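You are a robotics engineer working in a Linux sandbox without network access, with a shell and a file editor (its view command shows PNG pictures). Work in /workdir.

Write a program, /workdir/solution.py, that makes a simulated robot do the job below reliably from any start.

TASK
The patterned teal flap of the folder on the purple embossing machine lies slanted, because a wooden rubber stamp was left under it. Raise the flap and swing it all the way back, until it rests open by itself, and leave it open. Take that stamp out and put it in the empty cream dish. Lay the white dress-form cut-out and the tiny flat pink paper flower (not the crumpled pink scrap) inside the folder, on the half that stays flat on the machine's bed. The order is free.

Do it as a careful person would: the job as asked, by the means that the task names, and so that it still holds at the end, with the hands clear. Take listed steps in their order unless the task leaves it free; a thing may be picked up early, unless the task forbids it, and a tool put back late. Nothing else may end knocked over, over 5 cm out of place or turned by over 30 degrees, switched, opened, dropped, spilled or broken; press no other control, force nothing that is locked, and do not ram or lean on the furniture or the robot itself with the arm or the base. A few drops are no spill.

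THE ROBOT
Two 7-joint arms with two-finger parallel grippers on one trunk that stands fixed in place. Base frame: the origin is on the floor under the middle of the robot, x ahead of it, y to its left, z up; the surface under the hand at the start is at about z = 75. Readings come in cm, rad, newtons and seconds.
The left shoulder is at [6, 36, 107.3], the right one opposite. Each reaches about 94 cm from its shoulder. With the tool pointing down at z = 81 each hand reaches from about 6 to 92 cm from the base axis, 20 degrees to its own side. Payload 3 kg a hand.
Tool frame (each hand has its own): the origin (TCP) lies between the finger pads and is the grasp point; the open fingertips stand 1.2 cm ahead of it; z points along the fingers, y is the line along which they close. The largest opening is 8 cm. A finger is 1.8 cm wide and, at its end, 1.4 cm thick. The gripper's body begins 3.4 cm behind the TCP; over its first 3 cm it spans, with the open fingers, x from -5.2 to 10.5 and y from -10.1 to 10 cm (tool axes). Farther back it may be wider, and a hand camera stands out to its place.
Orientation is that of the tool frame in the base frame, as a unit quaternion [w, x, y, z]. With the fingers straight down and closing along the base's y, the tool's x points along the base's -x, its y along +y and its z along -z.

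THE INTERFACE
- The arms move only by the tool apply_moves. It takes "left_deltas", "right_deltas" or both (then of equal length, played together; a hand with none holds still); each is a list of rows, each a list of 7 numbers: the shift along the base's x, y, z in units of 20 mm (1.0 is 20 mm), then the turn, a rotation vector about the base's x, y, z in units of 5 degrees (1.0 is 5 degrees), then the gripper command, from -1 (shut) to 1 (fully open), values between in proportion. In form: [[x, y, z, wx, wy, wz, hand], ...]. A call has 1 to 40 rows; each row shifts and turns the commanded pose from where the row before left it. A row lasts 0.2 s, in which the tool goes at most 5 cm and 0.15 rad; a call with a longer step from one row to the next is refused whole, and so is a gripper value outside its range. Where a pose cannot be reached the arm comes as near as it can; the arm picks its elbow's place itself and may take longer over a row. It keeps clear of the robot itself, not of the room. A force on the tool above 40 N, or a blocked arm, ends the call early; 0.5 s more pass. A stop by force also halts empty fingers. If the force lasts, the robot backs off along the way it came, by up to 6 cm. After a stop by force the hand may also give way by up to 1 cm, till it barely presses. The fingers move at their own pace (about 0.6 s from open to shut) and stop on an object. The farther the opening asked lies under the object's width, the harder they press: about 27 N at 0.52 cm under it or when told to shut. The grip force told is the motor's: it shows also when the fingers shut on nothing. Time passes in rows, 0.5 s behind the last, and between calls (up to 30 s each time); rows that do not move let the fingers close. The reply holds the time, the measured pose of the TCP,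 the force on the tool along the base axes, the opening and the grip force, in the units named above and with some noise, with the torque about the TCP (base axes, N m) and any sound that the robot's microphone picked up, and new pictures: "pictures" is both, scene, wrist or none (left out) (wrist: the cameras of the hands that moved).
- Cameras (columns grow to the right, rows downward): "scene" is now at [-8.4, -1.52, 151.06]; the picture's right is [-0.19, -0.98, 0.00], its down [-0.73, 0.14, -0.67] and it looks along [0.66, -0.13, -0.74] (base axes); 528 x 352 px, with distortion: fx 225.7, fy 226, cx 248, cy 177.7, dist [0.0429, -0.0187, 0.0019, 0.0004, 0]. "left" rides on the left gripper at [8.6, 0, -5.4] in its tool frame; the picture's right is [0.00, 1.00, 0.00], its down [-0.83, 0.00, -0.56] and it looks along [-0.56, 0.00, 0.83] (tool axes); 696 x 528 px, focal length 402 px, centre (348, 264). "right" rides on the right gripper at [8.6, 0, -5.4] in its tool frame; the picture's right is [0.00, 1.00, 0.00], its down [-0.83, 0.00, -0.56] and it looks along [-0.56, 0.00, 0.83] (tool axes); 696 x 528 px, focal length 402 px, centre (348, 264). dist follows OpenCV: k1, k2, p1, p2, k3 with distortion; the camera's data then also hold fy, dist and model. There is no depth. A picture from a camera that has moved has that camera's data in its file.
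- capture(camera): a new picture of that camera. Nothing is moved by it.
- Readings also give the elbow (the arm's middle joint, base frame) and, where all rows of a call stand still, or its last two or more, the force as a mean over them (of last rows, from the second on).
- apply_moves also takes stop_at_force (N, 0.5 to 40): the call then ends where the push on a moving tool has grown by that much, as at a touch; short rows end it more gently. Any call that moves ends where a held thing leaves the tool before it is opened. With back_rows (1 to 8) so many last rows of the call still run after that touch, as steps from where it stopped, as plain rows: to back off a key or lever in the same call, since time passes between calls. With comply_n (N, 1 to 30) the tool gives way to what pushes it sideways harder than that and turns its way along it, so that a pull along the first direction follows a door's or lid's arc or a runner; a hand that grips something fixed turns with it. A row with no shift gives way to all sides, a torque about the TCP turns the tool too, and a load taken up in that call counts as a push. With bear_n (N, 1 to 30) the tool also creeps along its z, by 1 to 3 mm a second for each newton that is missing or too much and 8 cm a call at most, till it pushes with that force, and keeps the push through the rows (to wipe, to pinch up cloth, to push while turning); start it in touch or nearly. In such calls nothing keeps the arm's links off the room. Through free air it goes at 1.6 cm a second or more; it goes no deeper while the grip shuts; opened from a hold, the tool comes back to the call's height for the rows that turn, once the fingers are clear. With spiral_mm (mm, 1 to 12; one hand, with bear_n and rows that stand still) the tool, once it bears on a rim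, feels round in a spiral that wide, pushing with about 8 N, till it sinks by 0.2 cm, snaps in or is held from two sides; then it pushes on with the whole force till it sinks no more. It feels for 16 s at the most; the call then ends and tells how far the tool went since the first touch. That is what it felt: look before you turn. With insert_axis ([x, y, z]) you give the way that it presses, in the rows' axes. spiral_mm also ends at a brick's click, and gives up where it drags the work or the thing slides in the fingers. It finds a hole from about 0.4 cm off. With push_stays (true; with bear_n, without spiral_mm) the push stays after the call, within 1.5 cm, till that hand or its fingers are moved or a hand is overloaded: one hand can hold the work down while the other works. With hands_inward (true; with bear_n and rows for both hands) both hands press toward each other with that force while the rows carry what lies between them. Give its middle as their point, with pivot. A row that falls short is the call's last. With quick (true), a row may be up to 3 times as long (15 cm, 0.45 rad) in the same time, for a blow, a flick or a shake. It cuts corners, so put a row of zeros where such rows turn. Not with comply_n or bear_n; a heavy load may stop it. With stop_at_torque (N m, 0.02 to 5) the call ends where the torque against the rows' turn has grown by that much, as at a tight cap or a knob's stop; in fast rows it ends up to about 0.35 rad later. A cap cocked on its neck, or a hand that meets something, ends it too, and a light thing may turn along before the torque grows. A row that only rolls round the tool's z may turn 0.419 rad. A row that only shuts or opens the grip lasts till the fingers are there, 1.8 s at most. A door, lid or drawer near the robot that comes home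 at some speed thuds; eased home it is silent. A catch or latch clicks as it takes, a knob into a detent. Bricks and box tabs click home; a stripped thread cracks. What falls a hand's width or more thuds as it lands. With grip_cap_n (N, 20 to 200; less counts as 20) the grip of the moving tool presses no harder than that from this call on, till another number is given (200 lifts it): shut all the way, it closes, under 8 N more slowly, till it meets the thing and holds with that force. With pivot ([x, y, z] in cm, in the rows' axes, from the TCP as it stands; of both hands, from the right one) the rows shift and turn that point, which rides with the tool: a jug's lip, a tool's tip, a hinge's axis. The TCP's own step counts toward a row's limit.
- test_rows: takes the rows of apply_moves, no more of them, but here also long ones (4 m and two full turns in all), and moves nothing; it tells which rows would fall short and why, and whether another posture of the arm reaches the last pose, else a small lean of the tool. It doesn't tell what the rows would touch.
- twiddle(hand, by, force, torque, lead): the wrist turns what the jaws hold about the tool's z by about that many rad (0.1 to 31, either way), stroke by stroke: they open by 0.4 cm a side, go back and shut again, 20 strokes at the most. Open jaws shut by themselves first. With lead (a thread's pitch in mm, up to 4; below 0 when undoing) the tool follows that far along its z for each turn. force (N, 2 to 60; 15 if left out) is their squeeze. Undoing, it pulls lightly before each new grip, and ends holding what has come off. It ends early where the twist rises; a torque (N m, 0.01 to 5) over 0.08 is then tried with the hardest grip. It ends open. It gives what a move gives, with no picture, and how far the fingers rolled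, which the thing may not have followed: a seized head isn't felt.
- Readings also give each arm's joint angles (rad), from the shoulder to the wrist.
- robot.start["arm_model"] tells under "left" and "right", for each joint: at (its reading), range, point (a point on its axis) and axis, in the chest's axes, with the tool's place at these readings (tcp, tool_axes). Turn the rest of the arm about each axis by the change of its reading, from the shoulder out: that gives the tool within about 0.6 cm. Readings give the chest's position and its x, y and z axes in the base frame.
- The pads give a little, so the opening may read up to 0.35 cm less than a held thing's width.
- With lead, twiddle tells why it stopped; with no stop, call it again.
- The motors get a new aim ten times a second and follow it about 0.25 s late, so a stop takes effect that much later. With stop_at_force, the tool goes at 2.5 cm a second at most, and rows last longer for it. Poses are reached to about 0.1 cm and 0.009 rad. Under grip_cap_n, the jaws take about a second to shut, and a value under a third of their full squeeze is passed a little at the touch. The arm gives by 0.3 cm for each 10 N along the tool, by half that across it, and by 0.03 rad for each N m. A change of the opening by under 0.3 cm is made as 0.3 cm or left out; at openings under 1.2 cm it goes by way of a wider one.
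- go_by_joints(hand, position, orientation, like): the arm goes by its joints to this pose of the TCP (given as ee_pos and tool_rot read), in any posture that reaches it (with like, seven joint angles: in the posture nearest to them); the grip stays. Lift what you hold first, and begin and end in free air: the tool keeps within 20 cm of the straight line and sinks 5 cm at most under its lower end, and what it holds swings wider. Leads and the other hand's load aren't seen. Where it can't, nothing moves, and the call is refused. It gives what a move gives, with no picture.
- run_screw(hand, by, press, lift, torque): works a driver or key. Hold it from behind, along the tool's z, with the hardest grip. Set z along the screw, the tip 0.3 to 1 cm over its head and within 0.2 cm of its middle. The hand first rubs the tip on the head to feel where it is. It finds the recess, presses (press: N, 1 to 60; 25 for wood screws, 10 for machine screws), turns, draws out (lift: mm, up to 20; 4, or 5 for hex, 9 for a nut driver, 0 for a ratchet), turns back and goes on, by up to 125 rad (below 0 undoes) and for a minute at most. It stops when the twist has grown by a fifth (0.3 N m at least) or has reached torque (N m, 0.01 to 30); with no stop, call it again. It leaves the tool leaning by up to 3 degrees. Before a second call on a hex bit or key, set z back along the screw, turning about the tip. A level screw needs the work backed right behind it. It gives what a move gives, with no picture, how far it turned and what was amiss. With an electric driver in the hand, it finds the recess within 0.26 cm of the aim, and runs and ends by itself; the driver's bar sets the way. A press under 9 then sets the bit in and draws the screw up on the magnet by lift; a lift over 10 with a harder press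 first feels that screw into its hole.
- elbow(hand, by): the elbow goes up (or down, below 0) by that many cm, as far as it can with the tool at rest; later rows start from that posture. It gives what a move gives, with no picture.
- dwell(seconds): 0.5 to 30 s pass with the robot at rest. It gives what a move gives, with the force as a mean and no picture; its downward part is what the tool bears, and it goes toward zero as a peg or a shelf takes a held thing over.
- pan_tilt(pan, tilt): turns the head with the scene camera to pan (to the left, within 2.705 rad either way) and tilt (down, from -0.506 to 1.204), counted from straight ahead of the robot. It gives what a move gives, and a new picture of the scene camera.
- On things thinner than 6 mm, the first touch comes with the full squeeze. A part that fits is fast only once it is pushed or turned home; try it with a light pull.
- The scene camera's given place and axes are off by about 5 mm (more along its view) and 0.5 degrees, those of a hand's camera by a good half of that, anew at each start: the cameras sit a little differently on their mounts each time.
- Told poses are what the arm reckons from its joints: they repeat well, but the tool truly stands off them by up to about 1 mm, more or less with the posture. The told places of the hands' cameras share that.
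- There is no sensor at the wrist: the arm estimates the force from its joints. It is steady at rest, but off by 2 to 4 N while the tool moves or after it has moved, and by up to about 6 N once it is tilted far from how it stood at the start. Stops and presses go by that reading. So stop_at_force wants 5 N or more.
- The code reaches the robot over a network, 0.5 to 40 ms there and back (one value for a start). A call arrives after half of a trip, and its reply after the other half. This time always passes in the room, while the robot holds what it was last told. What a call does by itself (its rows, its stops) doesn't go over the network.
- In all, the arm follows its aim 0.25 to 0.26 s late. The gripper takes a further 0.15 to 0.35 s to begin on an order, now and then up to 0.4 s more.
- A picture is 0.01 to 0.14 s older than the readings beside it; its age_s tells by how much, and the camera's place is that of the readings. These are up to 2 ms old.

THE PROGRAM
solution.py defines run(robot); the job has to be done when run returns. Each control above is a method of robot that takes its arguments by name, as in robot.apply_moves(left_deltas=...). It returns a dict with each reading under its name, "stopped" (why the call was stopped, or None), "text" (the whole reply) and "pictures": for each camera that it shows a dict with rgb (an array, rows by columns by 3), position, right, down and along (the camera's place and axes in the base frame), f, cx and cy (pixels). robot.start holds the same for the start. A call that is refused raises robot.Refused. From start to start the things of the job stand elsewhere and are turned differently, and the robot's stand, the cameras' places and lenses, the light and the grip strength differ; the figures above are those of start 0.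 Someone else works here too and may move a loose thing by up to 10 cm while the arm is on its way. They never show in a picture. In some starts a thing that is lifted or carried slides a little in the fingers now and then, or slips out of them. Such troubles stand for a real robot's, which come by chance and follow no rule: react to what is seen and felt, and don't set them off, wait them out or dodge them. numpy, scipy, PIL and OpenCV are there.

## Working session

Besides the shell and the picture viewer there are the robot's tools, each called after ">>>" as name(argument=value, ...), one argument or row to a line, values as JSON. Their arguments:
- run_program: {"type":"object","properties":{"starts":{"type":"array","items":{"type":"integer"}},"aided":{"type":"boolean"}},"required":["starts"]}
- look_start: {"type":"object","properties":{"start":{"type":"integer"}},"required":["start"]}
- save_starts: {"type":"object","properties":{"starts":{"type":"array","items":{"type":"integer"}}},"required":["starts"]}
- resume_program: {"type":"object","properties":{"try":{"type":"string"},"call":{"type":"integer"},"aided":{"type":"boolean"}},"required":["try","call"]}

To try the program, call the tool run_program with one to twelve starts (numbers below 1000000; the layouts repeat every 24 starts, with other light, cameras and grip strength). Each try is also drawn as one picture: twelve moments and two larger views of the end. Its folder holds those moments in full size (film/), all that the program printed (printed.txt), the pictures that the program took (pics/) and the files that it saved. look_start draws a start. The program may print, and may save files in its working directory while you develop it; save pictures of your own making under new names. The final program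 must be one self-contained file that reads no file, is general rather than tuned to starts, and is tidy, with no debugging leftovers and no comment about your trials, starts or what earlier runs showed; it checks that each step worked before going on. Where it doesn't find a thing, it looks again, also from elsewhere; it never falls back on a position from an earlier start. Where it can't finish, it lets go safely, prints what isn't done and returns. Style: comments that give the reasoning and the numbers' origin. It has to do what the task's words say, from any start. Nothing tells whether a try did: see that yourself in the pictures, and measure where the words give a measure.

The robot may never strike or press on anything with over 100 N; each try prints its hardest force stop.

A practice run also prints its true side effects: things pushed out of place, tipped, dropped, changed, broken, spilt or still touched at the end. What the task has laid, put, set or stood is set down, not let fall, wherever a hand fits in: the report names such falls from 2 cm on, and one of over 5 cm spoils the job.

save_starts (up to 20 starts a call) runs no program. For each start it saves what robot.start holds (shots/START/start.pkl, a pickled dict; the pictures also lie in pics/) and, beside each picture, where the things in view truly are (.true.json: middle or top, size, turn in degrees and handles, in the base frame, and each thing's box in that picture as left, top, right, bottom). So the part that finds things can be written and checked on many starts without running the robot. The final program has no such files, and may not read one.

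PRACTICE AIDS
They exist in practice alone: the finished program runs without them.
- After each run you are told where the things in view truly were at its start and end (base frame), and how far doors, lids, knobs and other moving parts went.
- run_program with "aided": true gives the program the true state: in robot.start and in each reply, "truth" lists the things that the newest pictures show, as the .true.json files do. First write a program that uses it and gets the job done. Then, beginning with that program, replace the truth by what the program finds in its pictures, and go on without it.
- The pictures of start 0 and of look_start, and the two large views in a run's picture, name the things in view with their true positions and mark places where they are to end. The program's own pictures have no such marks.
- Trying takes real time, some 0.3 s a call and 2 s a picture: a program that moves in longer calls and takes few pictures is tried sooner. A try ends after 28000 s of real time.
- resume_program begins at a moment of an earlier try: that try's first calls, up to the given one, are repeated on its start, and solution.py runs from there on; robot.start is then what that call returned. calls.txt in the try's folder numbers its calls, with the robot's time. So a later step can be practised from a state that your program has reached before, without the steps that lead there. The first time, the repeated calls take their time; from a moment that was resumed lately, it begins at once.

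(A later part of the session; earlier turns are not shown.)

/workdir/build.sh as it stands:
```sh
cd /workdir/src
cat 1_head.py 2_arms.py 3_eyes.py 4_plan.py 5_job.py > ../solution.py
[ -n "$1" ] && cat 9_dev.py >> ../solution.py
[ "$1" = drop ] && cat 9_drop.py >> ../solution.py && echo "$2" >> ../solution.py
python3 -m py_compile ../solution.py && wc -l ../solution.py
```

```bash
cd /workdir; cat src/3_eyes.py
```

```text
# ---------------------------------------------------------------- seeing

class View:
    """A picture of a hand's camera as log brightness and two log colour ratios, which shadows
    hardly change. The fingers' grey shanks give the white balance."""

    def __init__(self, picture, pose, opening, load=None):
        self.pose = pose
        self.position = np.array(picture["position"], float)
        self.axes = np.array([picture[name] for name in ("right", "down", "along")])
        self.focal, self.centre = picture["f"], np.array([picture["cx"], picture["cy"]])
        self.burnt = picture["rgb"][..., 1] > 250
        logs = np.log(cv2.GaussianBlur(picture["rgb"].astype(np.float32), (0, 0), 0.8) + 3.0)
        self.colours = np.dstack([logs[..., 1], logs[..., 0] - logs[..., 1], logs[..., 2] - logs[..., 1]])
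        shanks = np.array([[0.95, side * (opening / 2 + 1.3), -1.65] for side in (-1, 1)]) @ axes_of(pose).T + pose[:3]
        patches = [self.colours[v - 12:v + 12, u - 12:u + 12, 1:].reshape(-1, 2)
                   for u, v in self.project(shanks).astype(int)]
        self.colours[..., 1:] -= np.median(np.vstack(patches), axis=0)
        self.free = np.ones(self.burnt.shape, bool)
        for points in [box_skin(*box, 9.0) for box in finger_boxes(opening)] + ([] if load is None else [load]):
            self.hide(points @ axes_of(pose).T + pose[:3], 10)

    def hide(self, points, margin):
        """What lies behind these points' hull, or within `margin` pixels of it, counts as not seen."""
        cover = np.zeros(self.free.shape, np.uint8)
        cv2.fillConvexPoly(cover, cv2.convexHull(self.project(points).astype(np.int32)), 1)
        self.free &= cv2.dilate(cover, np.ones((2 * margin + 1,) * 2, np.uint8)) == 0

    def project(self, points):
        ahead = (points - self.position) @ self.axes.T
        return self.centre + self.focal * ahead[..., :2] / np.maximum(ahead[..., 2:], 0.5)

    def ray(self, pixel):
        ray = np.array([*(pixel - self.centre) / self.focal, 1.0]) @ self.axes
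        return ray / np.linalg.norm(ray)

    def on_level(self, point, z):
        """Where the line of sight through the point is at height z."""
        ray = point - self.position
        return self.position + ray * (z - self.position[2]) / ray[..., 2:]

    def mount_error(self):
        """How far the camera is from its told place, in the tool's axes. Each wide-open finger shows
        a "<" where its black pad meets the grey shank, and the corner's place on the tool is known."""
        axes = axes_of(self.pose)
        mark = cv2.polylines(np.zeros((101, 101), np.float32), [np.array([[73, 1], [50, 50], [71, 85]])], False, 1.0)
        across, targets = [], []
        for side in (1, -1):
            grey = self.colours[:, ::side, 0]
            fall = np.clip(np.roll(grey, 2, 1) - np.roll(grey, -2, 1), -0.6, 0.6)
            fit = cv2.filter2D(fall, -1, mark)[398:478, 75:155]     # 40 px, or 0.8 cm, round its usual place
            v, u = np.add(np.unravel_index(fit.argmax(), fit.shape), (398, 75))
            ray = self.ray(np.array([u if side == 1 else grey.shape[1] - 1 - u, v])) @ axes
            across.append(np.eye(3) - np.outer(ray, ray))
            targets.append(across[-1] @ [0.8, -4.9 * side, -0.47])
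        return np.linalg.solve(sum(across), sum(targets)) - (self.position - self.pose[:3]) @ axes

    def sample(self, points, pixel):
        """The colours at a map of points that lie `pixel` cm apart, and which of them are seen."""
        where = self.project(points).astype(np.float32)
        blur = 0.4 * pixel * self.focal / np.linalg.norm(points.mean((0, 1)) - self.position)
        colours = cv2.remap(cv2.GaussianBlur(self.colours, (0, 0), blur), where, None, cv2.INTER_LINEAR,
                            borderMode=cv2.BORDER_REPLICATE)
        return colours, cv2.remap(self.free.astype(np.float32), where, None, cv2.INTER_NEAREST)

    def teal(self):
        """From -1 (not teal) to 1; the folder's red-to-green ratio is -0.18, that of grey 0.02. Glare
        tells nothing, and nor does the purple housing, whose blue shows through the flap."""
        vote = np.clip((-0.06 - self.colours[..., 1]) / 0.05, -1.0, 1.0)
        return np.where(self.burnt | (self.colours[..., 2] > 0.08), np.maximum(vote, 0.0), vote) * self.free


def folder_sheets(machine):
    """The corners of the flat half and of the flap."""
    return [np.array([machine.on_flap(side * FLAP_HALF, radius, angle) for side, radius in
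                      ((-1, 0.0), (1, 0.0), (1, FLAP_WIDTH), (-1, FLAP_WIDTH))]) for angle in (0.0, machine.flap)]


def fit_machine(views, guess, fixed):
    """Lays the folder's two sheets over what is teal in the views; if `fixed`, only the flap may
    move. Returns the machine, and the share of the sheets that is teal less the share that is not."""
    votes = [cv2.resize(view.teal(), None, fx=0.5, fy=0.5, interpolation=cv2.INTER_AREA) for view in views]

    def covers(machine):
        for view, vote in zip(views, votes):
            cover = np.zeros(vote.shape, np.uint8)
            for sheet in folder_sheets(machine):
                cv2.fillConvexPoly(cover, np.round((view.project(sheet) - 0.5) * 8).astype(np.int32), 1, shift=4)
            yield vote[cover > 0]

    def misfit(values):
        return -sum(inside.sum() for inside in covers(Machine(*values)))

    def refined(values, spread):
        simplex = values + spread * np.vstack([np.zeros(4), np.diag([2.0, 2.0, 4.0, 12.0])])
        return optimize.minimize(misfit, values, method="Nelder-Mead",
                                 options=dict(initial_simplex=simplex, xatol=0.05, fatol=5.0)).x

    place = guess.x, guess.y, guess.yaw
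    if fixed:
        fits = [(*place, flap) for flap in np.arange(0.0, 160.0)]
    else:
        fits = [refined(refined(np.array([*place, flap]), 1.0), 0.3) for flap in (20.0, 60.0, 100.0, 150.0)]
    machine = Machine(*min(fits, key=misfit))
    inside = np.concatenate(list(covers(machine)))
    return machine, inside.sum() / (np.abs(inside).sum() + 1000.0)


@dataclass
class Looks:
    """The outline of a thing's top round the point where it is held, the turn after which that
    repeats, its size, and its two colour ratios."""
    outline: np.ndarray
    period: float
    size: tuple
    colour: tuple


def rosette(radius, petals=0.0):
    angles = np.radians(np.arange(0, 360, 6))
    return (radius + petals * np.cos(5 * angles))[:, None] * np.column_stack([np.cos(angles), np.sin(angles)])


# One side of the dress form, from its foot over hips, waist and bust to its neck.
FORM_SIDE = np.array([(-4.7, 1.03), (-4.55, 1.03), (-4.3, 0.45), (-3.7, 0.28), (-2.55, 0.25), (-2.5, 1.05),
                      (-2.35, 1.33), (-1.8, 1.43), (-1.0, 1.3), (0.2, 0.85), (0.7, 0.87), (1.5, 1.25), (2.05, 1.3),
                      (2.35, 1.13), (2.45, 0.38), (2.9, 0.2), (3.2, 0.3), (3.5, 0.22), (3.65, 0.05)])
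LOOKS = {
    "form": Looks(np.vstack([FORM_SIDE, FORM_SIDE[::-1] * (1, -1)]), 360, (8.4, 2.4, 0.3), (0.02, -0.03)),
    "flower": Looks(rosette(0.92, 0.1), 72, (2.0, 2.0, 0.5), (0.26, 0.06)),
    "stamp": Looks(np.array([(1, 1), (-1, 1), (-1, -1), (1, -1)]) * (2.83, 1.53), 180, (5.8, 3.2, 2.6), (0.14, -0.29)),
    "dish": Looks(rosette(DISH_RADIUS), 6, (9.0, 9.0, DISH_RIM - TABLE), (0.07, -0.06)),
}
RUBBER = (0.8, -0.2)    # the colour of the stamp's underside
FLOWER_BASE = 0.8       # across the white disc under the flower


def footprint(thing):
    """Points that cover the form or the flower where it lies."""
    outline = LOOKS[thing.name].outline
    points = np.vstack([a + (b - a) * np.linspace(0, 1, 4)[:, None] for a, b in zip(outline, np.roll(outline, 1, 0))])
    points = np.vstack([points * (1.0, squeeze) for squeeze in (1.0, 0.6, 0.2)])
    return thing.foot + np.column_stack([points, np.zeros(len(points))]) @ thing.axes().T


def level_map(middle, reach, pixel):
    ticks = np.arange(-round(reach / pixel), round(reach / pixel) + 1) * pixel
    return middle + np.dstack([*np.meshgrid(ticks, ticks), np.zeros((len(ticks),) * 2)])


def slopes(image):
    """The gradient as complex numbers; a colour ratio's step counts three times that of brightness."""
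    image = cv2.GaussianBlur(image * np.float32([1, 3, 3]) if image.ndim == 3 else image, (0, 0), 0.8)
    return cv2.Scharr(image, -1, 1, 0, scale=1 / 16) + 1j * cv2.Scharr(image, -1, 0, 1, scale=1 / 16)


def edge_field(colours):
    """Squaring a slope doubles its angle, so that bright on dark and dark on bright count alike; the
    division lets all steps over about 0.15 count alike."""
    squares = slopes(colours) ** 2
    return squares.sum(-1) / (cv2.dilate(np.abs(squares).sum(-1), np.ones((5, 5))) + 0.15 ** 2)


def likeness(colours, colour, spread):
    return np.exp(-((colours[..., 1:] - np.float32(colour)) ** 2).sum(-1) / (2 * spread ** 2))


def stencil(outline, pixel):
    """Weights that average over an outline's inside, and over the edge field along its rim."""
    half = int(np.abs(outline).max() / pixel) + 4
    fine = np.zeros((8 * half + 4,) * 2, np.float32)
    cv2.fillPoly(fine, [np.round(outline / pixel * 4 + 4 * half + 1.5).astype(np.int32)], 1.0)
    inside = cv2.resize(fine, None, fx=0.25, fy=0.25, interpolation=cv2.INTER_AREA)
    rim = slopes(inside) ** 2
    return inside / inside.sum(), rim / np.abs(rim).sum()


def match(view, colour, outlines, points, pixel, allowed, count):
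    """The places in a level map where sharp edges run all round one of the outlines (by yaw) and
    the colour inside is right: (fit, point, yaw), best first. A true thing fits by 0.35 to 0.65."""
    colours, seen = view.sample(points, pixel)
    edges, alike = seen * edge_field(colours), seen * likeness(colours, colour, 0.11)

    def mean(image, weights):
        return cv2.filter2D(image, -1, weights, borderType=cv2.BORDER_CONSTANT)

    def fit_map(inside, rim):
        edged = (mean(edges.real, rim.real) + mean(edges.imag, rim.imag)) / np.maximum(mean(seen, np.abs(rim)), 0.7)
        return edged * np.sqrt(np.clip(mean(alike, inside) / np.maximum(mean(seen, inside), 0.5), 0, 1))

    stencils = {yaw: stencil(outline, pixel) for yaw, outline in outlines.items()}
    fits = np.array([fit_map(*weights) for weights in stencils.values()])
    best = fits.max(0)
    best *= allowed & (best == ndimage.maximum_filter(best * allowed, 9))
    found = []
    for v, u in zip(*np.unravel_index(np.argsort(-best, axis=None)[:count], best.shape)):
        # Chance fits lack a side or two: the geometric mean over eight sectors of the rim shows that.
        yaw = list(stencils)[fits[:, v, u].argmax()]
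        rim = stencils[yaw][1]
        half = len(rim) // 2
        edge, shown = (np.pad(image, half)[v:v + len(rim), u:u + len(rim)] for image in (edges, seen))
        down, right = np.mgrid[-half:half + 1, -half:half + 1]
        sector = ((np.degrees(np.arctan2(down, right)) - yaw + 22.5) % 360 // 45).astype(int).ravel()
        weight = np.bincount(sector, (shown * np.abs(rim)).ravel()) + 1e-9
        support = np.maximum(np.bincount(sector, (edge * rim.conj()).real.ravel()) / weight, 0.02)
        evenness = np.exp(np.average(np.log(support), weights=weight)) / np.average(support, weights=weight)
        found.append((best[v, u] * evenness, points[v, u], yaw))
    return sorted(found, key=lambda fit: -fit[0])


def sightings(view, name, middle, reach, allowed):
    """The best fits of a thing whose top is level with `middle`: on a coarse map, then on a fine one."""
    looks = LOOKS[name]

    def turned(yaws):
        return {yaw: looks.outline @ turn_z(yaw)[:2, :2].T for yaw in yaws}

    points = level_map(middle, reach, 0.2)
    coarse = match(view, looks.colour, turned(range(0, looks.period, 12)), points, 0.2, allowed(points), 12)
    for _, point, yaw in [fit for fit in coarse[:3] if fit[0] > 0.1]:
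        outlines = turned([0] if name == "dish" else range(yaw - 12, yaw + 13, 2))
        slack = 0.6
        if name == "stamp":     # the wooden sides, 2.2 cm high, are of the top's colour and join its outline
            slack = 1.5
            for turn, top in outlines.items():
                foot = view.on_level(point + np.column_stack([top, [-2.2] * 4]), point[2]) - point
                outlines[turn] = cv2.convexHull(np.float32([*top, *foot[:, :2]]))[:, 0]
        near = level_map(point, looks.size[0] / 2 + 3.0, 0.08)
        yield match(view, looks.colour, outlines, near, 0.08, np.linalg.norm(near - point, axis=-1) < slack, 1)[0]


class WireFrame:
    """The stamp or the form as edges and coloured spots, to be fitted in any attitude."""

    def __init__(self, name):
        self.stamp = name == "stamp"
        self.colours = LOOKS[name].colour, RUBBER
        if self.stamp:      # a box: wood all round, but for its underside and a stripe along that
            half = np.diag([*LOOKS[name].outline[0], 1.25])
            edges = [(n + m - half[k], n + m + half[k], n, m) for k in range(3)
                     for n in (half[k - 1], -half[k - 1]) for m in (half[k - 2], -half[k - 2])]
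            sides = [*half[:2], *-half[:2]]
            spots = [(n + 0.2 * UP, n, 0) for n in sides] + [(n - 1.1 * UP, n, 1) for n in sides]
            spots += [(way * half[2] + (x, 0, 0), way * UP, way < 0) for way in (1, -1) for x in (-1.8, 1.8)]
        else:
            corners = np.pad(LOOKS[name].outline, ((0, 0), (0, 1)))
            edges = [(a, b, UP, -UP) for a, b in zip(corners, np.roll(corners, 1, 0))]
            spots = [((x, 0, 0), UP, 0) for x in (-1.8, 0.0, 1.8)]
        rows = []           # a point on an edge, the edge's direction, the normals of its two faces
        for a, b, *normals in edges:
            count = round(np.linalg.norm(b - a) / (0.9 if self.stamp else 0.45))
            rows += [[a + (b - a) * (k + 0.5) / count, *map(unit, (b - a, *normals))] for k in range(count)]
        self.points, self.ways, *self.normals = np.float32(rows).transpose(1, 0, 2)
        x, y, z = self.ways.T
        direction = np.where(z, 1, np.round(np.arctan2(y, x) / (np.pi / 4)) % 4)
        self.groups = np.float32(direction[:, None] == np.unique(direction))
        self.spots = np.float32([spot for spot, _, _ in spots])
        self.spot_normals = np.float32([unit(normal) for _, normal, _ in spots])
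        self.spot_colours = np.eye(2)[[int(colour) for *_, colour in spots]]

    def scores(self, axes, middles, views, fields):
        """For many poses: how well the edges in sight are borne out, times how right the colours are."""
        support = count = colour = weight = 0.0
        for view, (edges, alike) in zip(views, fields):
            turned = np.float32(view.axes @ axes).swapaxes(1, 2)
            origin = np.float32((middles - view.position) @ view.axes.T)[:, None]
            eye = -(turned * origin).sum(-1) / np.linalg.norm(origin, axis=-1)

            def sample(image, points):
                ahead = points @ turned + origin
                flat = ahead[..., :2] / ahead[..., 2:]
                return cv2.remap(image, np.float32(flat * view.focal + view.centre), None, cv2.INTER_LINEAR), flat

            found, flat = sample(edges, self.points)
            way = self.ways @ turned
            du, dv = np.moveaxis(way[..., :2] - flat * way[..., 2:], -1, 0)
            along = (found[..., 0] * (dv ** 2 - du ** 2) - found[..., 1] * 2 * du * dv) / (du ** 2 + dv ** 2 + 1e-9)
            shown = np.maximum(*(eye @ normals.T for normals in self.normals)) > (0.05 if self.stamp else 0.5)
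            support, count = support + (shown * along) @ self.groups, count + (shown * found[..., 2]) @ self.groups
            facing = np.maximum(eye @ self.spot_normals.T, 0.0) * found[..., 2].mean(1)[:, None]
            colour = colour + (facing * (sample(alike, self.spots)[0] * self.spot_colours).sum(-1)).sum(1)
            weight = weight + facing.sum(1)
        # Edges of every direction have to be there, and a third of them has to be in sight.
        support = np.maximum(support, 0.0) / np.maximum(count, 0.35 * len(views) * self.groups.sum(0))
        return np.exp(np.log(support + 0.02).mean(1)) * np.sqrt(colour / np.maximum(weight, 0.1))

    def fit(self, views, place, reach):
        """Scores random poses round the place, and improves the best by random steps, on ever sharper
        pictures. Returns the best score (0.27 to 0.5 for the true thing), and its axes and middle."""
        random = np.random.default_rng(0)
        tries, limits = int(40000 + 500 * reach ** 2), (180, 90, 180) if self.stamp else (180, 45, 0)
        middles = random.uniform((*place[:2] - reach, TABLE + 0.3), (*place[:2] + reach, BED + 3.0), (tries, 3))
        axes = Rotation.from_euler("ZYX", random.uniform(-1, 1, (tries, 3)) * limits, degrees=True).as_matrix()
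        for blur, kept, rounds in ((0.5, 10000, 6), (0.3, 2000, 20), (0.15, 300, 60), (0.07, 40, 100)):     # blur in cm
            fields = []
            for view in views:
                edges = edge_field(view.colours) * view.free
                images = np.dstack([edges.real, edges.imag, *(likeness(view.colours, c, 0.18) for c in self.colours)])
                distance = np.linalg.norm(middles.mean(0) - view.position)
                images = cv2.GaussianBlur(images, (0, 0), blur * view.focal / distance)
                fields.append((np.dstack([images[..., :2], np.float32(view.free)]), images[..., 2:].copy()))
            scores = np.concatenate([self.scores(axes[k:k + 20000], middles[k:k + 20000], views, fields)
                                     for k in range(0, len(axes), 20000)])
            best = np.argsort(-scores)[:kept]
            scores, axes, middles = scores[best], axes[best], middles[best]
            for _ in range(rounds):
                shift, turn = blur * random.normal(size=(2, kept, 3)) * random.uniform(0.2, 1.2, (kept, 1))
                new = Rotation.from_rotvec(turn / 2.5).as_matrix() @ axes, middles + shift
                new_scores = self.scores(*new, views, fields)
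                better = new_scores > scores
                scores[better], axes[better], middles[better] = new_scores[better], new[0][better], new[1][better]
        return scores.max(), axes[scores.argmax()], middles[scores.argmax()]


def raised_points(first, others, middle, reach):
    """Points that stand over the table: where the first view's edges agree with those of the other
    views at a height of 1 to 10 cm, and clearly better than on the table or the floor."""
    pixel = 0.15
    points = level_map(middle, reach, pixel)
    colours, seen = first.sample(points, pixel)
    mine = slopes(colours)

    def common(a, b):
        return cv2.GaussianBlur((a * b.conj()).real.sum(-1), (0, 0), 3.5)

    levels = np.array([0.0, *np.arange(TABLE, TABLE + 10.1, 0.25)])
    strength = common(mine, mine) + 0.06 ** 2
    votes, voters = np.zeros((2, len(levels), *seen.shape))
    for other, (k, z) in itertools.product(others, enumerate(levels)):
        colours, also_seen = other.sample(first.on_level(points, z), pixel)
        theirs = slopes(colours)
        also_seen = cv2.erode(also_seen, np.ones((9, 9)))
        votes[k] += also_seen * common(mine, theirs) / np.sqrt(strength * (common(theirs, theirs) + 0.06 ** 2))
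        voters[k] += also_seen
    agreement = votes / np.maximum(voters, 1)
    height, best = levels[agreement.argmax(0)], agreement.max(0)
    sure = (cv2.erode(seen, np.ones((9, 9))) * voters[1] > 0) & (height >= TABLE + 1.0)
    sure &= (best > 0.75) & (best > agreement[:3].max(0) + 0.25)
    sure = ndimage.binary_opening(sure, np.ones((3, 3))) & ((np.abs(mine) ** 2).sum(-1) > strength)
    return first.on_level(points[sure], height[sure][:, None])


class Eyes:
    """Takes pictures with the hands and finds things in them."""

    SURE = 0.3      # chance fits stay under this

    def __init__(self, robot, arms, room):
        self.robot, self.arms, self.room = robot, arms, room
        self.mount_errors = {hand: [] for hand in HANDS}
        self.first_views = [self.view(hand, robot.start["pictures"][hand]) for hand in HANDS]

    def view(self, hand, picture, load=None):
        view = View(picture, self.arms.pose(hand), self.arms.width(hand), load)
        if self.arms.width(hand) > OPEN - 0.1:
            self.mount_errors[hand].append(view.mount_error())
        if self.mount_errors[hand]:
            view.position += axes_of(view.pose) @ np.median(self.mount_errors[hand], axis=0)
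        return view

    def look(self, hand, load=None):
        return self.view(hand, self.robot.capture(camera=hand)["pictures"][hand], load)

    @staticmethod
    def rough_machine(views):
        """A first guess from the largest teal patch, if it has at least a fifth of the folder's area."""
        best, best_area = None, 40.0
        for view in views:
            _, _, stats, middles = cv2.connectedComponentsWithStats((view.teal() > 0.5).astype(np.uint8))
            for count, pixel in zip(stats[1:, cv2.CC_STAT_AREA], middles[1:]):
                ray = view.ray(pixel)
                if ray[2] < -0.4:
                    point = view.on_level(view.position + ray, BED + 2.0)
                    area = count * ((point - view.position) @ view.axes[2] / view.focal) ** 2
                    if area > best_area:
                        best, best_area = Machine(point[0], point[1] + FLAP_WIDTH / 2, 0.0, 20.0), area
        return best

    def supports(self, name):
        """What the thing may lie on: its height, the middle and reach of the search, and where it is. The
        platform's ledge is so narrow that what lies on it leans on the bed, and is taken at that height."""
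        machine, dish = self.room.machine, self.room.dish

        def on_machine(points):
            return box_distance(machine.to_local(points)[..., :2], MACHINE_BOXES[0][:2]) < 0

        def in_dish(points):
            return np.linalg.norm(points[..., :2] - dish, axis=-1) < DISH_RADIUS

        desk, bed = machine.to_base([-14.0, -6.0, 0.0])[:2], machine.to_base([0.0, -6.5, 0.0])[:2]
        if name == "dish":
            return [(TABLE, desk, 32.0, lambda points: ~on_machine(points))]
        return [(TABLE, desk, 32.0, lambda points: ~on_machine(points) & ~in_dish(points)),
                (TABLE + (1.2 if name == "stamp" else 0.7), dish, 9.0, in_dish),
                (BED, bed, 15.0, on_machine)]

    def find(self, name, views):
        """The thing where it fits best, on any support and in any of the views; or None."""
        size = LOOKS[name].size
        things = [Thing(name, top - size[2] * UP, yaw, size, fit)
                  for view, (level, middle, reach, allowed) in itertools.product(views, self.supports(name))
                  for fit, top, yaw in sightings(view, name, np.array([*middle, level + size[2]]), reach, allowed)
                  if fit > self.SURE]
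        thing = max(things, key=lambda thing: thing.fit, default=None)
        if thing and name == "flower":      # face down, it shows its white base
            top = thing.foot + size[2] * UP
            near = level_map(top, 2.0, 0.06)
            fit, base, _ = max((match(view, (0.02, -0.02), {0: rosette(FLOWER_BASE / 2)}, near, 0.06,
                                      np.linalg.norm(near - top, axis=-1) < 0.6, 1)[0] for view in views),
                               key=lambda found: found[0])
            if fit > self.SURE:
                return replace(thing, foot=base - size[2] * UP, face_down=True)
        return thing

    def find_tumbled(self, name, views, place, reach):
        """The stamp or the form within `reach` of a place, lying any way up or leaning on something; or None."""
        fit, axes, middle = WireFrame(name).fit(views, place, reach)
        if fit < 0.24:
            return None
        # Across the stamp is taken the more level of its length and breadth, for the pads to close along.
        across = 0 if name == "stamp" and abs(axes[2, 0]) < abs(axes[2, 1]) + 0.25 else 1
        yaw = np.degrees(np.arctan2(-axes[0, across], axes[1, across]))
        back, _, up = -axes[:, 2] @ turn_z(yaw) * (1, 1, -1)
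        pitch = np.degrees(np.arctan2(back, up))
        if abs(wrap(pitch, 90.0)) < 12.0:       # the fit errs by up to 10 degrees
            pitch = 90.0 * round(pitch / 90.0)
        size = LOOKS[name].size
        thing = Thing(name, middle, yaw, (size[1 - across], size[across], size[2]), fit, True, pitch)
        return replace(thing, foot=2 * middle - thing.middle())
```

```bash
cd /workdir; cat src/4_plan.py
```

```text
# ---------------------------------------------------------------- planning

@dataclass
class Grasp:
    hand: str
    pose: np.ndarray
    lean: float             # of the hand from the held thing
    turn: float             # likewise
    width: float            # of the thing between the pads
    opening: float          # on the way down
    load: np.ndarray        # points of the held thing, in the tool's axes
    foot: np.ndarray        # the middle of its foot, likewise
    thing: Thing


class Planner:
    """Chooses hands, postures and routes that are in reach and clear of the room. Costs only rank the
    options; one unit is about as unwelcome as one degree of needless tilt."""

    HOVER = 7.0             # from this height over its grasp a thing is in the middle of the picture
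    FLAP_GAP = 4.5          # the opening that takes in the flap's edge, allowing for 6 degrees of error

    def __init__(self, arms, room):
        self.arms, self.room = arms, room
        self.failed = []    # grasps that met something unseen, took nothing, or led nowhere

    def route(self, hand, start, goal):
        """For the empty hand: up, across and down. 88 cm clears the small things on the desk; higher
        routes, or ones drawn back toward the robot, are for passing the raised flap."""
        options = []
        for height, back in itertools.product((88.0, 93.0, 98.0, 103.0), (0.0, 4.0, 10.0)):
            vias = [at_height(shifted(pose, (-back, 0, 0)), max(height, pose[2])) for pose in (start, goal)]
            options.append((height + 2 * back, [start, *vias, goal]))
        opening = self.arms.opening[hand]

        def risk(path):
            # The two ends were checked when they were chosen, and may be meant to be tight.
            inner = [pose for pose in steps_along(path, 2.0, 10.0)
                     if min(np.linalg.norm(pose[:3] - end[:3]) for end in (start, goal)) > 2.5]
            return self.room.risk(hand, inner, opening, wanted=2.0, least=0.5) if inner else 0.0

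        _, path = best_option(options, risk)
        return path and path[1:]

    def swing(self, goal_angle):
        """A hand and its poses to lead the flap's free edge, loosely between the fingers, to an angle.
        The fingers may stand askew to the flap by 32 degrees, which keeps the wide gripper off the
        desk at both ends of the arc, and lets the hand tilt toward its own shoulder for reach."""
        machine = self.room.machine
        # Under a low flap there is room for a finger only if the hand comes in a little over its plane.
        first = max(machine.flap, min(machine.flap + 5.0, 20.0))
        angles = np.linspace(first, goal_angle, int(abs(goal_angle - first) / 5) + 2)
        options = []
        for hand, along, low, high, bias in itertools.product(HANDS, (-3.0, -4.5, -6.0), (2, 8, 15, 22),
                                                              (8, 15, 22, 29), range(-30, 31, 10)):
            leans = np.interp(np.abs(angles - 90), (15, 60), (high, low))
            sides = np.clip(90 - angles + bias, -max(35.0, angles.max() - 120), max(40.0, 60 - angles.min()))
            askew = np.abs(sides - (90 - angles))
            if askew.max() <= 32:
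                cost = low + 0.6 * high + 0.5 * abs(bias) + 5 * abs(along)
                options.append((cost, (hand, along, leans, sides, askew)))

        def poses(hand, along, leans, sides, _):
            def pose(k, radius):
                turn = Rotation.from_euler("ZXY", [machine.yaw, sides[k], -leans[k]], degrees=True).as_matrix()
                return self.arms.pose_with(hand, machine.on_flap(along, radius, angles[k]),
                                           turn @ np.diag([-1.0, 1.0, -1.0]))
            inside, outside = FLAP_WIDTH - 0.9, FLAP_WIDTH + 3.8
            return pose(0, outside), [pose(k, inside) for k in range(len(angles))], pose(-1, outside)

        def risk(option):
            before, arc, after = poses(*option)
            legs = [([before, arc[0]], angles[0]), ([arc[-1], after], angles[-1])]
            legs += [([pose], angle) for pose, angle in zip(arc, angles)]
            worst = 0.0
            for path, angle in legs:
                if worst < np.inf:
                    worst = max(worst, self.room.risk(option[0], path, self.FLAP_GAP, wanted=1.2, touch=("flap",),
                                                      machine=replace(machine, flap=angle)))
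            return worst

        _, option = best_option(options, risk)
        return option and (option[0], *poses(*option), option[4])

    def grasp_at(self, hand, thing, turn, askew, lean, side, offset):
        """The hand is turned by `turn` + `askew` from the thing; closing, the pads square it up. Flat
        things are pinched with the fingertips on their support. The stamp is held by its top 1.1 cm,
        since fingers at its ends do not fit under the dish's rim; deeper if its place is less sure."""
        length, width, height = thing.size
        depth = height if thing.name != "stamp" else 1.7 if thing.tumbled else 1.1
        axes = thing.axes()
        top = 0.5 / max(abs(axes[2, 0]) / length, abs(axes[2, 2]) / height)     # over its middle
        tips = turn_z(turn) @ [offset, 0.0, height / 2] + (top - depth) * axes[2]       # in the thing's axes
        if thing.name == "form" and turn % 180:       # it is longer than the opening, but not up to its shoulders
            tips[0], width = -1.15, 7.1
        elif thing.name == "form":
            width = 2 * np.interp(tips[0] + np.linspace(-0.9, 0.9, 7), *FORM_SIDE.T).max()
        elif thing.name == "stamp" and turn % 180:
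            width = length
        pose = make_pose(thing.foot + axes @ tips, self.arms.unwound(hand, thing.yaw + turn + askew), lean, side)
        pose[:3] -= TIP * axes_of(pose)[:, 2]
        lean = wrap(lean - thing.pitch * np.cos(np.radians(turn)))
        to_tool = turn_z(turn) @ axes_of(make_pose(thing.foot, 0.0, lean))
        foot = TIP * UP - tips @ to_tool
        opening = min(OPEN, width + 2.4 + abs(askew) / 25)
        return Grasp(hand, pose, lean, turn, width, opening, foot + box_skin(*thing.box()) @ to_tool, foot, thing)

    def grasps(self, thing):
        """All ways to take the thing, with their costs. The hand leans about the line along which it
        closes, so that the pads stay flat on the thing's sides. To keep the wide gripper off the
        flap, the housing or clutter, it may also stand askew, and for the stamp tilt sideways. Paper
        may be taken off its middle, and the form, where it lies along a step, by its foot and one shoulder."""
        if thing.name == "stamp":
            ways = [(90, 0, 0, 3)] + [(0, askew, 0, abs(askew)) for askew in (0, -15, 15, -30, 30)]
            leans, lean_cost, sides = range(-30, 31, 5), 0.5, (0, -4, 4, -8, 8, -15, 15)
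        else:
            turns = self.room.machine.yaw - thing.yaw + np.arange(0, 180, 15)       # the flower is round
            ways = [(turn, 0, offset, offset and 30) for turn in turns for offset in (0, -0.7, 0.7)]
            leans, lean_cost, sides = (0,) if thing.face_down else range(-24, 25, 6), 5.0, (0,)
        if thing.name == "form":
            ways = [(0, askew, offset, 0.3 * abs(askew) + (offset and 40 + 10 * abs(offset)))
                    for askew in (0, -20, 20, -40, 40) for offset in (0, -1, 1, -2, 2, -2.8, 2.8)]
            ways.append((90, 0, -1.5, 80))      # beside its neck, on the side of the camera
        if thing.pitch:
            ways, leans, lean_cost = [(0, 0, 0, 0)], range(-35, 36, 5), 1.0
        for hand, (turn, askew, offset, cost), flip, lean, side in itertools.product(
                HANDS, ways, (0, 180), leans, sides):
            grasp = self.grasp_at(hand, thing, turn + flip, askew, lean, side, offset)
            if self.arms.reaches(hand, grasp.pose):
                cost += lean_cost * abs(grasp.lean) + side ** 2 / 8
                cost += 60 * sum(np.linalg.norm(off[:3]) < 0.8 and abs(wrap(off[3], 180.0)) < 25.0
                                 for off in grasp.pose - np.reshape(self.failed, (-1, 6)))
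                yield cost + 0.04 * abs(grasp.pose[3]), grasp

    def step_risk(self, pose, opening, level):
        """The cost of fingers under 2 mm, the error of seeing, from a step of the machine that rises over a level."""
        fingers = np.vstack([box_skin(*box) for box in finger_boxes(opening)]) @ axes_of(pose).T + pose[:3]
        fingers[:, 2] = np.maximum(fingers[:, 2], level + 0.4)
        gap = min(box_distance(self.room.machine.to_local(fingers), box).min() for box in MACHINE_BOXES[:2])
        return np.inf if gap < 0.0 else 400 * max(0.0, 0.2 - gap)

    def grasp_risk(self, grasp):
        """The fingertips may meet the thing's support, but not a step of the machine beside it."""
        cost = self.step_risk(grasp.pose, grasp.opening, grasp.thing.skin()[:, 2].min())
        if cost == np.inf:
            return cost
        at_dish = np.linalg.norm(grasp.thing.foot[:2] - self.room.dish) < DISH_RADIUS + 1.0
        return cost + self.room.risk(grasp.hand, [shifted(grasp.pose, self.HOVER * UP), grasp.pose], grasp.opening,
                                     wanted=1.2, least=0.5, touch=("table", "bed", "dish")[:2 + int(at_dish)])

    def put_pose(self, grasp, foot, yaw, tip=(0.0, 0.0)):
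        """The hand's pose with the thing's foot at `foot`, the hand at `yaw`, the thing tipped by `tip`."""
        pose = make_pose(foot, self.arms.unwound(grasp.hand, yaw), grasp.lean)
        pose[4:] += tip
        pose[:3] = foot - axes_of(pose) @ grasp.foot
        return pose

    def tips(self, hand, foot, amounts):
        """Extra tilts that lean the fingers away from the shoulder, which lengthens the reach."""
        out = foot - self.arms.shoulder[hand]
        return [(amount, amount * np.array([out[1], -out[0]]) / np.hypot(out[0], out[1])) for amount in amounts]

    def dish_puts(self, grasp):
        """The stamp's corners rest on the dish's wall, 1.2 cm over the table."""
        if abs(grasp.lean) > 45.0:
            return
        foot = np.array([*self.room.dish, TABLE + 1.2])
        for yaw, (amount, tip) in itertools.product(range(-180, 180, 15), self.tips(grasp.hand, foot, (0, 5, 10, 15))):
            pose = self.put_pose(grasp, foot, yaw, tip)
            tips = np.vstack([box_skin(*box) for box in finger_boxes(grasp.width + 0.8)]) @ axes_of(pose).T + pose[:3]
            over_wall = np.linalg.norm(tips[:, :2] - foot[:2], axis=1) > DISH_RADIUS - 1.0
            pose[2] += max(0.0, DISH_RIM + 0.15 - tips[over_wall, 2].min())
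            yield 3 * amount + 0.05 * abs(pose[3] - grasp.pose[3]), pose

    def folder_puts(self, grasp):
        """Places in the near part of the flat half, where the reach is shortest: the form between fingers
        that close across the hinge, the flower beside it, each 1 cm or more inside the edges. The
        stamp comes here only to be gripped anew: crosswise, far from the flap and the housing."""
        machine, name = self.room.machine, grasp.thing.name
        if name == "flower":
            spots = [(a, b, 2 * np.hypot(a + 4, b + 4.3)) for a in (-4.0, -1.0, 2.0) for b in (-3.3, -4.3, -6.6, -9.8)]
            yaws = range(-180, 180, 30)
        elif name == "form":
            spots = [(-4.6, -7.4, 0)] if grasp.turn % 180 else [(-1.3, -9.3, 0), (-1.3, -6.6, 10), (-1.3, -4.2, 20)]
            yaws = machine.yaw, machine.yaw + 180
        else:
            spots, yaws = [(-3.0, -9.6, 0)], [machine.yaw + grasp.turn + turn for turn in (90, -90)]
        for (a, b, cost), yaw in itertools.product(spots, yaws):
            foot = machine.to_base([a, b, BED])
            for amount, tip in self.tips(grasp.hand, foot, (0, 3, 6, 9, 12, 16, 20)):
                pose = self.put_pose(grasp, foot, yaw, tip)
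                yield cost + 3 * amount + 0.05 * abs(pose[3] - grasp.pose[3]), pose

    def rolling_puts(self, grasp):
        """A toppled stamp is turned toward its rubber side by as much as the hand can lean out over the bed's
        near edge. It settles upright from a tilt of up to 51 degrees, on its side from up to 129; 10 are kept
        in reserve. For a second turn the hand needs more reach, so the stamp goes close to that edge."""
        machine = self.room.machine
        for most, turn in itertools.product((65, 55, 45, 35, 25), range(-180, 180, 15)):
            lean = np.clip(grasp.lean, -most, most)
            rest = abs(grasp.lean - lean)
            if rest <= max(41.0, abs(grasp.thing.pitch) - 60.0):
                pose = make_pose((0.0, 0.0, 0.0), self.arms.unwound(grasp.hand, machine.yaw + turn), lean)
                load = grasp.load @ axes_of(pose).T
                underside = [*load.mean(0)[:2], load[:, 2].min()]
                spot = machine.to_base([-3.0 if rest < 51.0 else -5.5, -8.6, BED])
                yield 2 * rest + 0.2 * abs(wrap(turn, 180.0)), shifted(pose, spot - underside)

    def carry(self, grasp, start, put):
        """The cost of a way to a point over `put`, and that way. So that what slips falls only a little,
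        the load passes 1.2 cm over the bed (the long form, whose ends may droop, 1.8), and round the
        front of the flap and the dish where it has to."""
        machine = self.room.machine
        low, options = 1.8 if grasp.thing.name == "form" else 1.2, []
        for rise, front in itertools.product((low, 3.0, 6.0, 17.0), (None, -12.0, -15.0, -18.0, -22.0)):
            ends = []
            for pose in (start, put):
                lowest = (grasp.load @ axes_of(pose).T)[:, 2].min()
                ends.append(at_height(pose, max(pose[2], BED + rise - lowest)))
            vias = [shifted(end, turn_z(machine.yaw) @ [min(0.0, front - machine.to_local(end[:3])[0]), 0, 0])
                    for end in ends if front is not None]
            options.append((6 * rise + (0 if front is None else -front), [ends[0], *vias, ends[1]]))
        return best_option(options, partial(self.room.risk, grasp.hand, opening=grasp.width, wanted=1.15,
                                            load=grasp.load))

    def put(self, grasp, start, goal, taken):
        """The cost, the pose and the way to set the held thing down in the "dish" or the "folder",
        clear of the points in `taken`. If there is none, the cost is infinite."""
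        toppled = grasp.thing.name == "stamp" and grasp.thing.pitch
        puts = self.dish_puts if goal == "dish" else self.rolling_puts if toppled else self.folder_puts
        options = [(cost, pose) for cost, pose in puts(grasp) if self.arms.reaches(grasp.hand, pose)]
        taken = cKDTree(np.reshape(taken, (-1, 3))[:, :2])
        spread = np.vstack([grasp.load, *(box_skin(*box) for box in finger_boxes(grasp.width + 1.0)[::2])])

        def risk(pose):
            if taken.query((spread @ axes_of(pose).T + pose[:3])[:, :2])[0].min() < 0.6:
                return np.inf
            return self.room.risk(grasp.hand, [shifted(pose, 5 * UP), pose], grasp.width + 1.0, wanted=1.5,
                                  touch=("table", "bed", "dish"))

        best = np.inf, None, None
        for _ in range(4):
            cost, pose = best_option(options, risk)
            if cost + 25 >= best[0]:        # 25 is what a low way round the flap costs
                break
            way_cost, way = self.carry(grasp, start, pose)
            best = min(best, (cost + way_cost, pose, way), key=lambda put: put[0])
            options = [option for option in options if abs(option[1][3] - pose[3]) > 10]
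        return best

    def fetch(self, thing, goal, taken):
        """The cheapest clear grasp from which the thing can also be set down; or None."""
        best, best_cost = None, np.inf
        put_costs = Counter()       # by what decides how the thing can be set down
        for cost, grasp in sorted(self.grasps(thing), key=lambda pair: pair[0]):
            kind = grasp.hand, grasp.lean, thing.name != "flower" and grasp.turn
            if cost + put_costs[kind] < best_cost:
                cost += self.grasp_risk(grasp)
                if cost + put_costs[kind] < best_cost:
                    put_costs[kind] = self.put(grasp, grasp.pose, goal, taken)[0]
                    if cost + put_costs[kind] < best_cost:
                        best, best_cost = grasp, cost + put_costs[kind]
        return best

    def drag(self, thing):
        """A hand, a pose with its shut fingertips on the thing, and a shift that takes the thing 5 cm
        into the open, or on the bed toward the middle of that. None if there is no such way."""
        machine, body = self.room.machine, thing.skin()
        level = body[:, 2].min()
        on_bed = level > BED - 0.4
        skip = ("table", "bed")[:1 + int(on_bed)]
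        if on_bed:
            shift = (machine.to_base([-3.0, -8.0, 0.0]) - thing.middle()) * (1, 1, 0)
            shifts = [(0.0, shift)] if np.linalg.norm(shift) > 1.0 else []
        else:
            shifts = []
            for heading in range(0, 360, 20):
                shift = turn_z(heading) @ [5.0, 0.0, 0.0]
                gaps = [self.room.distance(body * (1, 1, 0) + (TABLE + 0.5) * UP + share * shift, machine, skip).min()
                        for share in (0.0, 0.2, 0.5, 1.0)]
                if min(gaps) > gaps[0] - 0.1 and gaps[-1] > gaps[0] + 1.0:
                    shifts.append((-10.0 * np.minimum(gaps, 4.0).sum(), shift))
        # The fingertips press best on the thing's middle; if it leans, lower down, where it sinks less.
        axes, best, options = thing.axes(), -0.2 * np.sign(wrap(thing.pitch, 90.0)), []
        for (cost, shift), hand, along, ahead, yaw, lean in itertools.product(
                sorted(shifts, key=lambda pair: pair[0])[:3], HANDS, (0.0, -0.2, 0.2, -0.35, 0.35),
                (0.0, 0.35, 0.7, 1.05), range(-180, 180, 30), (0, -5, 5, -10, 10, -20, 20)):
            point = thing.middle() + along * thing.size[0] * axes[:, 0] + ahead * unit(shift)
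            point[2] = body[np.linalg.norm(body[:, :2] - point[:2], axis=1) < 1.5, 2].max(initial=level)
            pose = make_pose(point, self.arms.unwound(hand, yaw), lean)
            pose[:3] -= TIP * axes_of(pose)[:, 2]
            cost += 80 * abs(along - best) + 30 * ahead + 2 * abs(lean) + 0.04 * abs(pose[3])
            options.append((cost, (hand, pose, shift)))

        def risk(option):
            hand, pose, shift = option
            if self.step_risk(pose, 0.0, level):
                return np.inf
            path = [shifted(pose, self.HOVER * UP), pose, at_height(shifted(pose, shift), min(pose[2], level + 2.0))]
            return self.room.risk(hand, path, 0.0, wanted=1.0, least=0.5, touch=("table", "bed"))

        return best_option(options, risk)[1]
```

```bash
cd /workdir; bash build.sh; cp solution.py dev/plain_063.py; mkdir -p dev/src_063; cp src/*.py dev/src_063/; tail -12 solution.py
```

```text
1451 ../solution.py
            if self.eyes.find("flower", [self.eyes.look(hand)]):
                break


def run(robot):
    job = Job(robot)
    try:
        job.run()
        print("Done: the flap lies open, the stamp is in the dish, the form and the flower are in the folder.")
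    except (GiveUp, robot.Refused) as reason:
        print(f"Stopped, because {reason}. Not done, or not confirmed: {'; '.join(job.left)}.")
    job.let_go()
```

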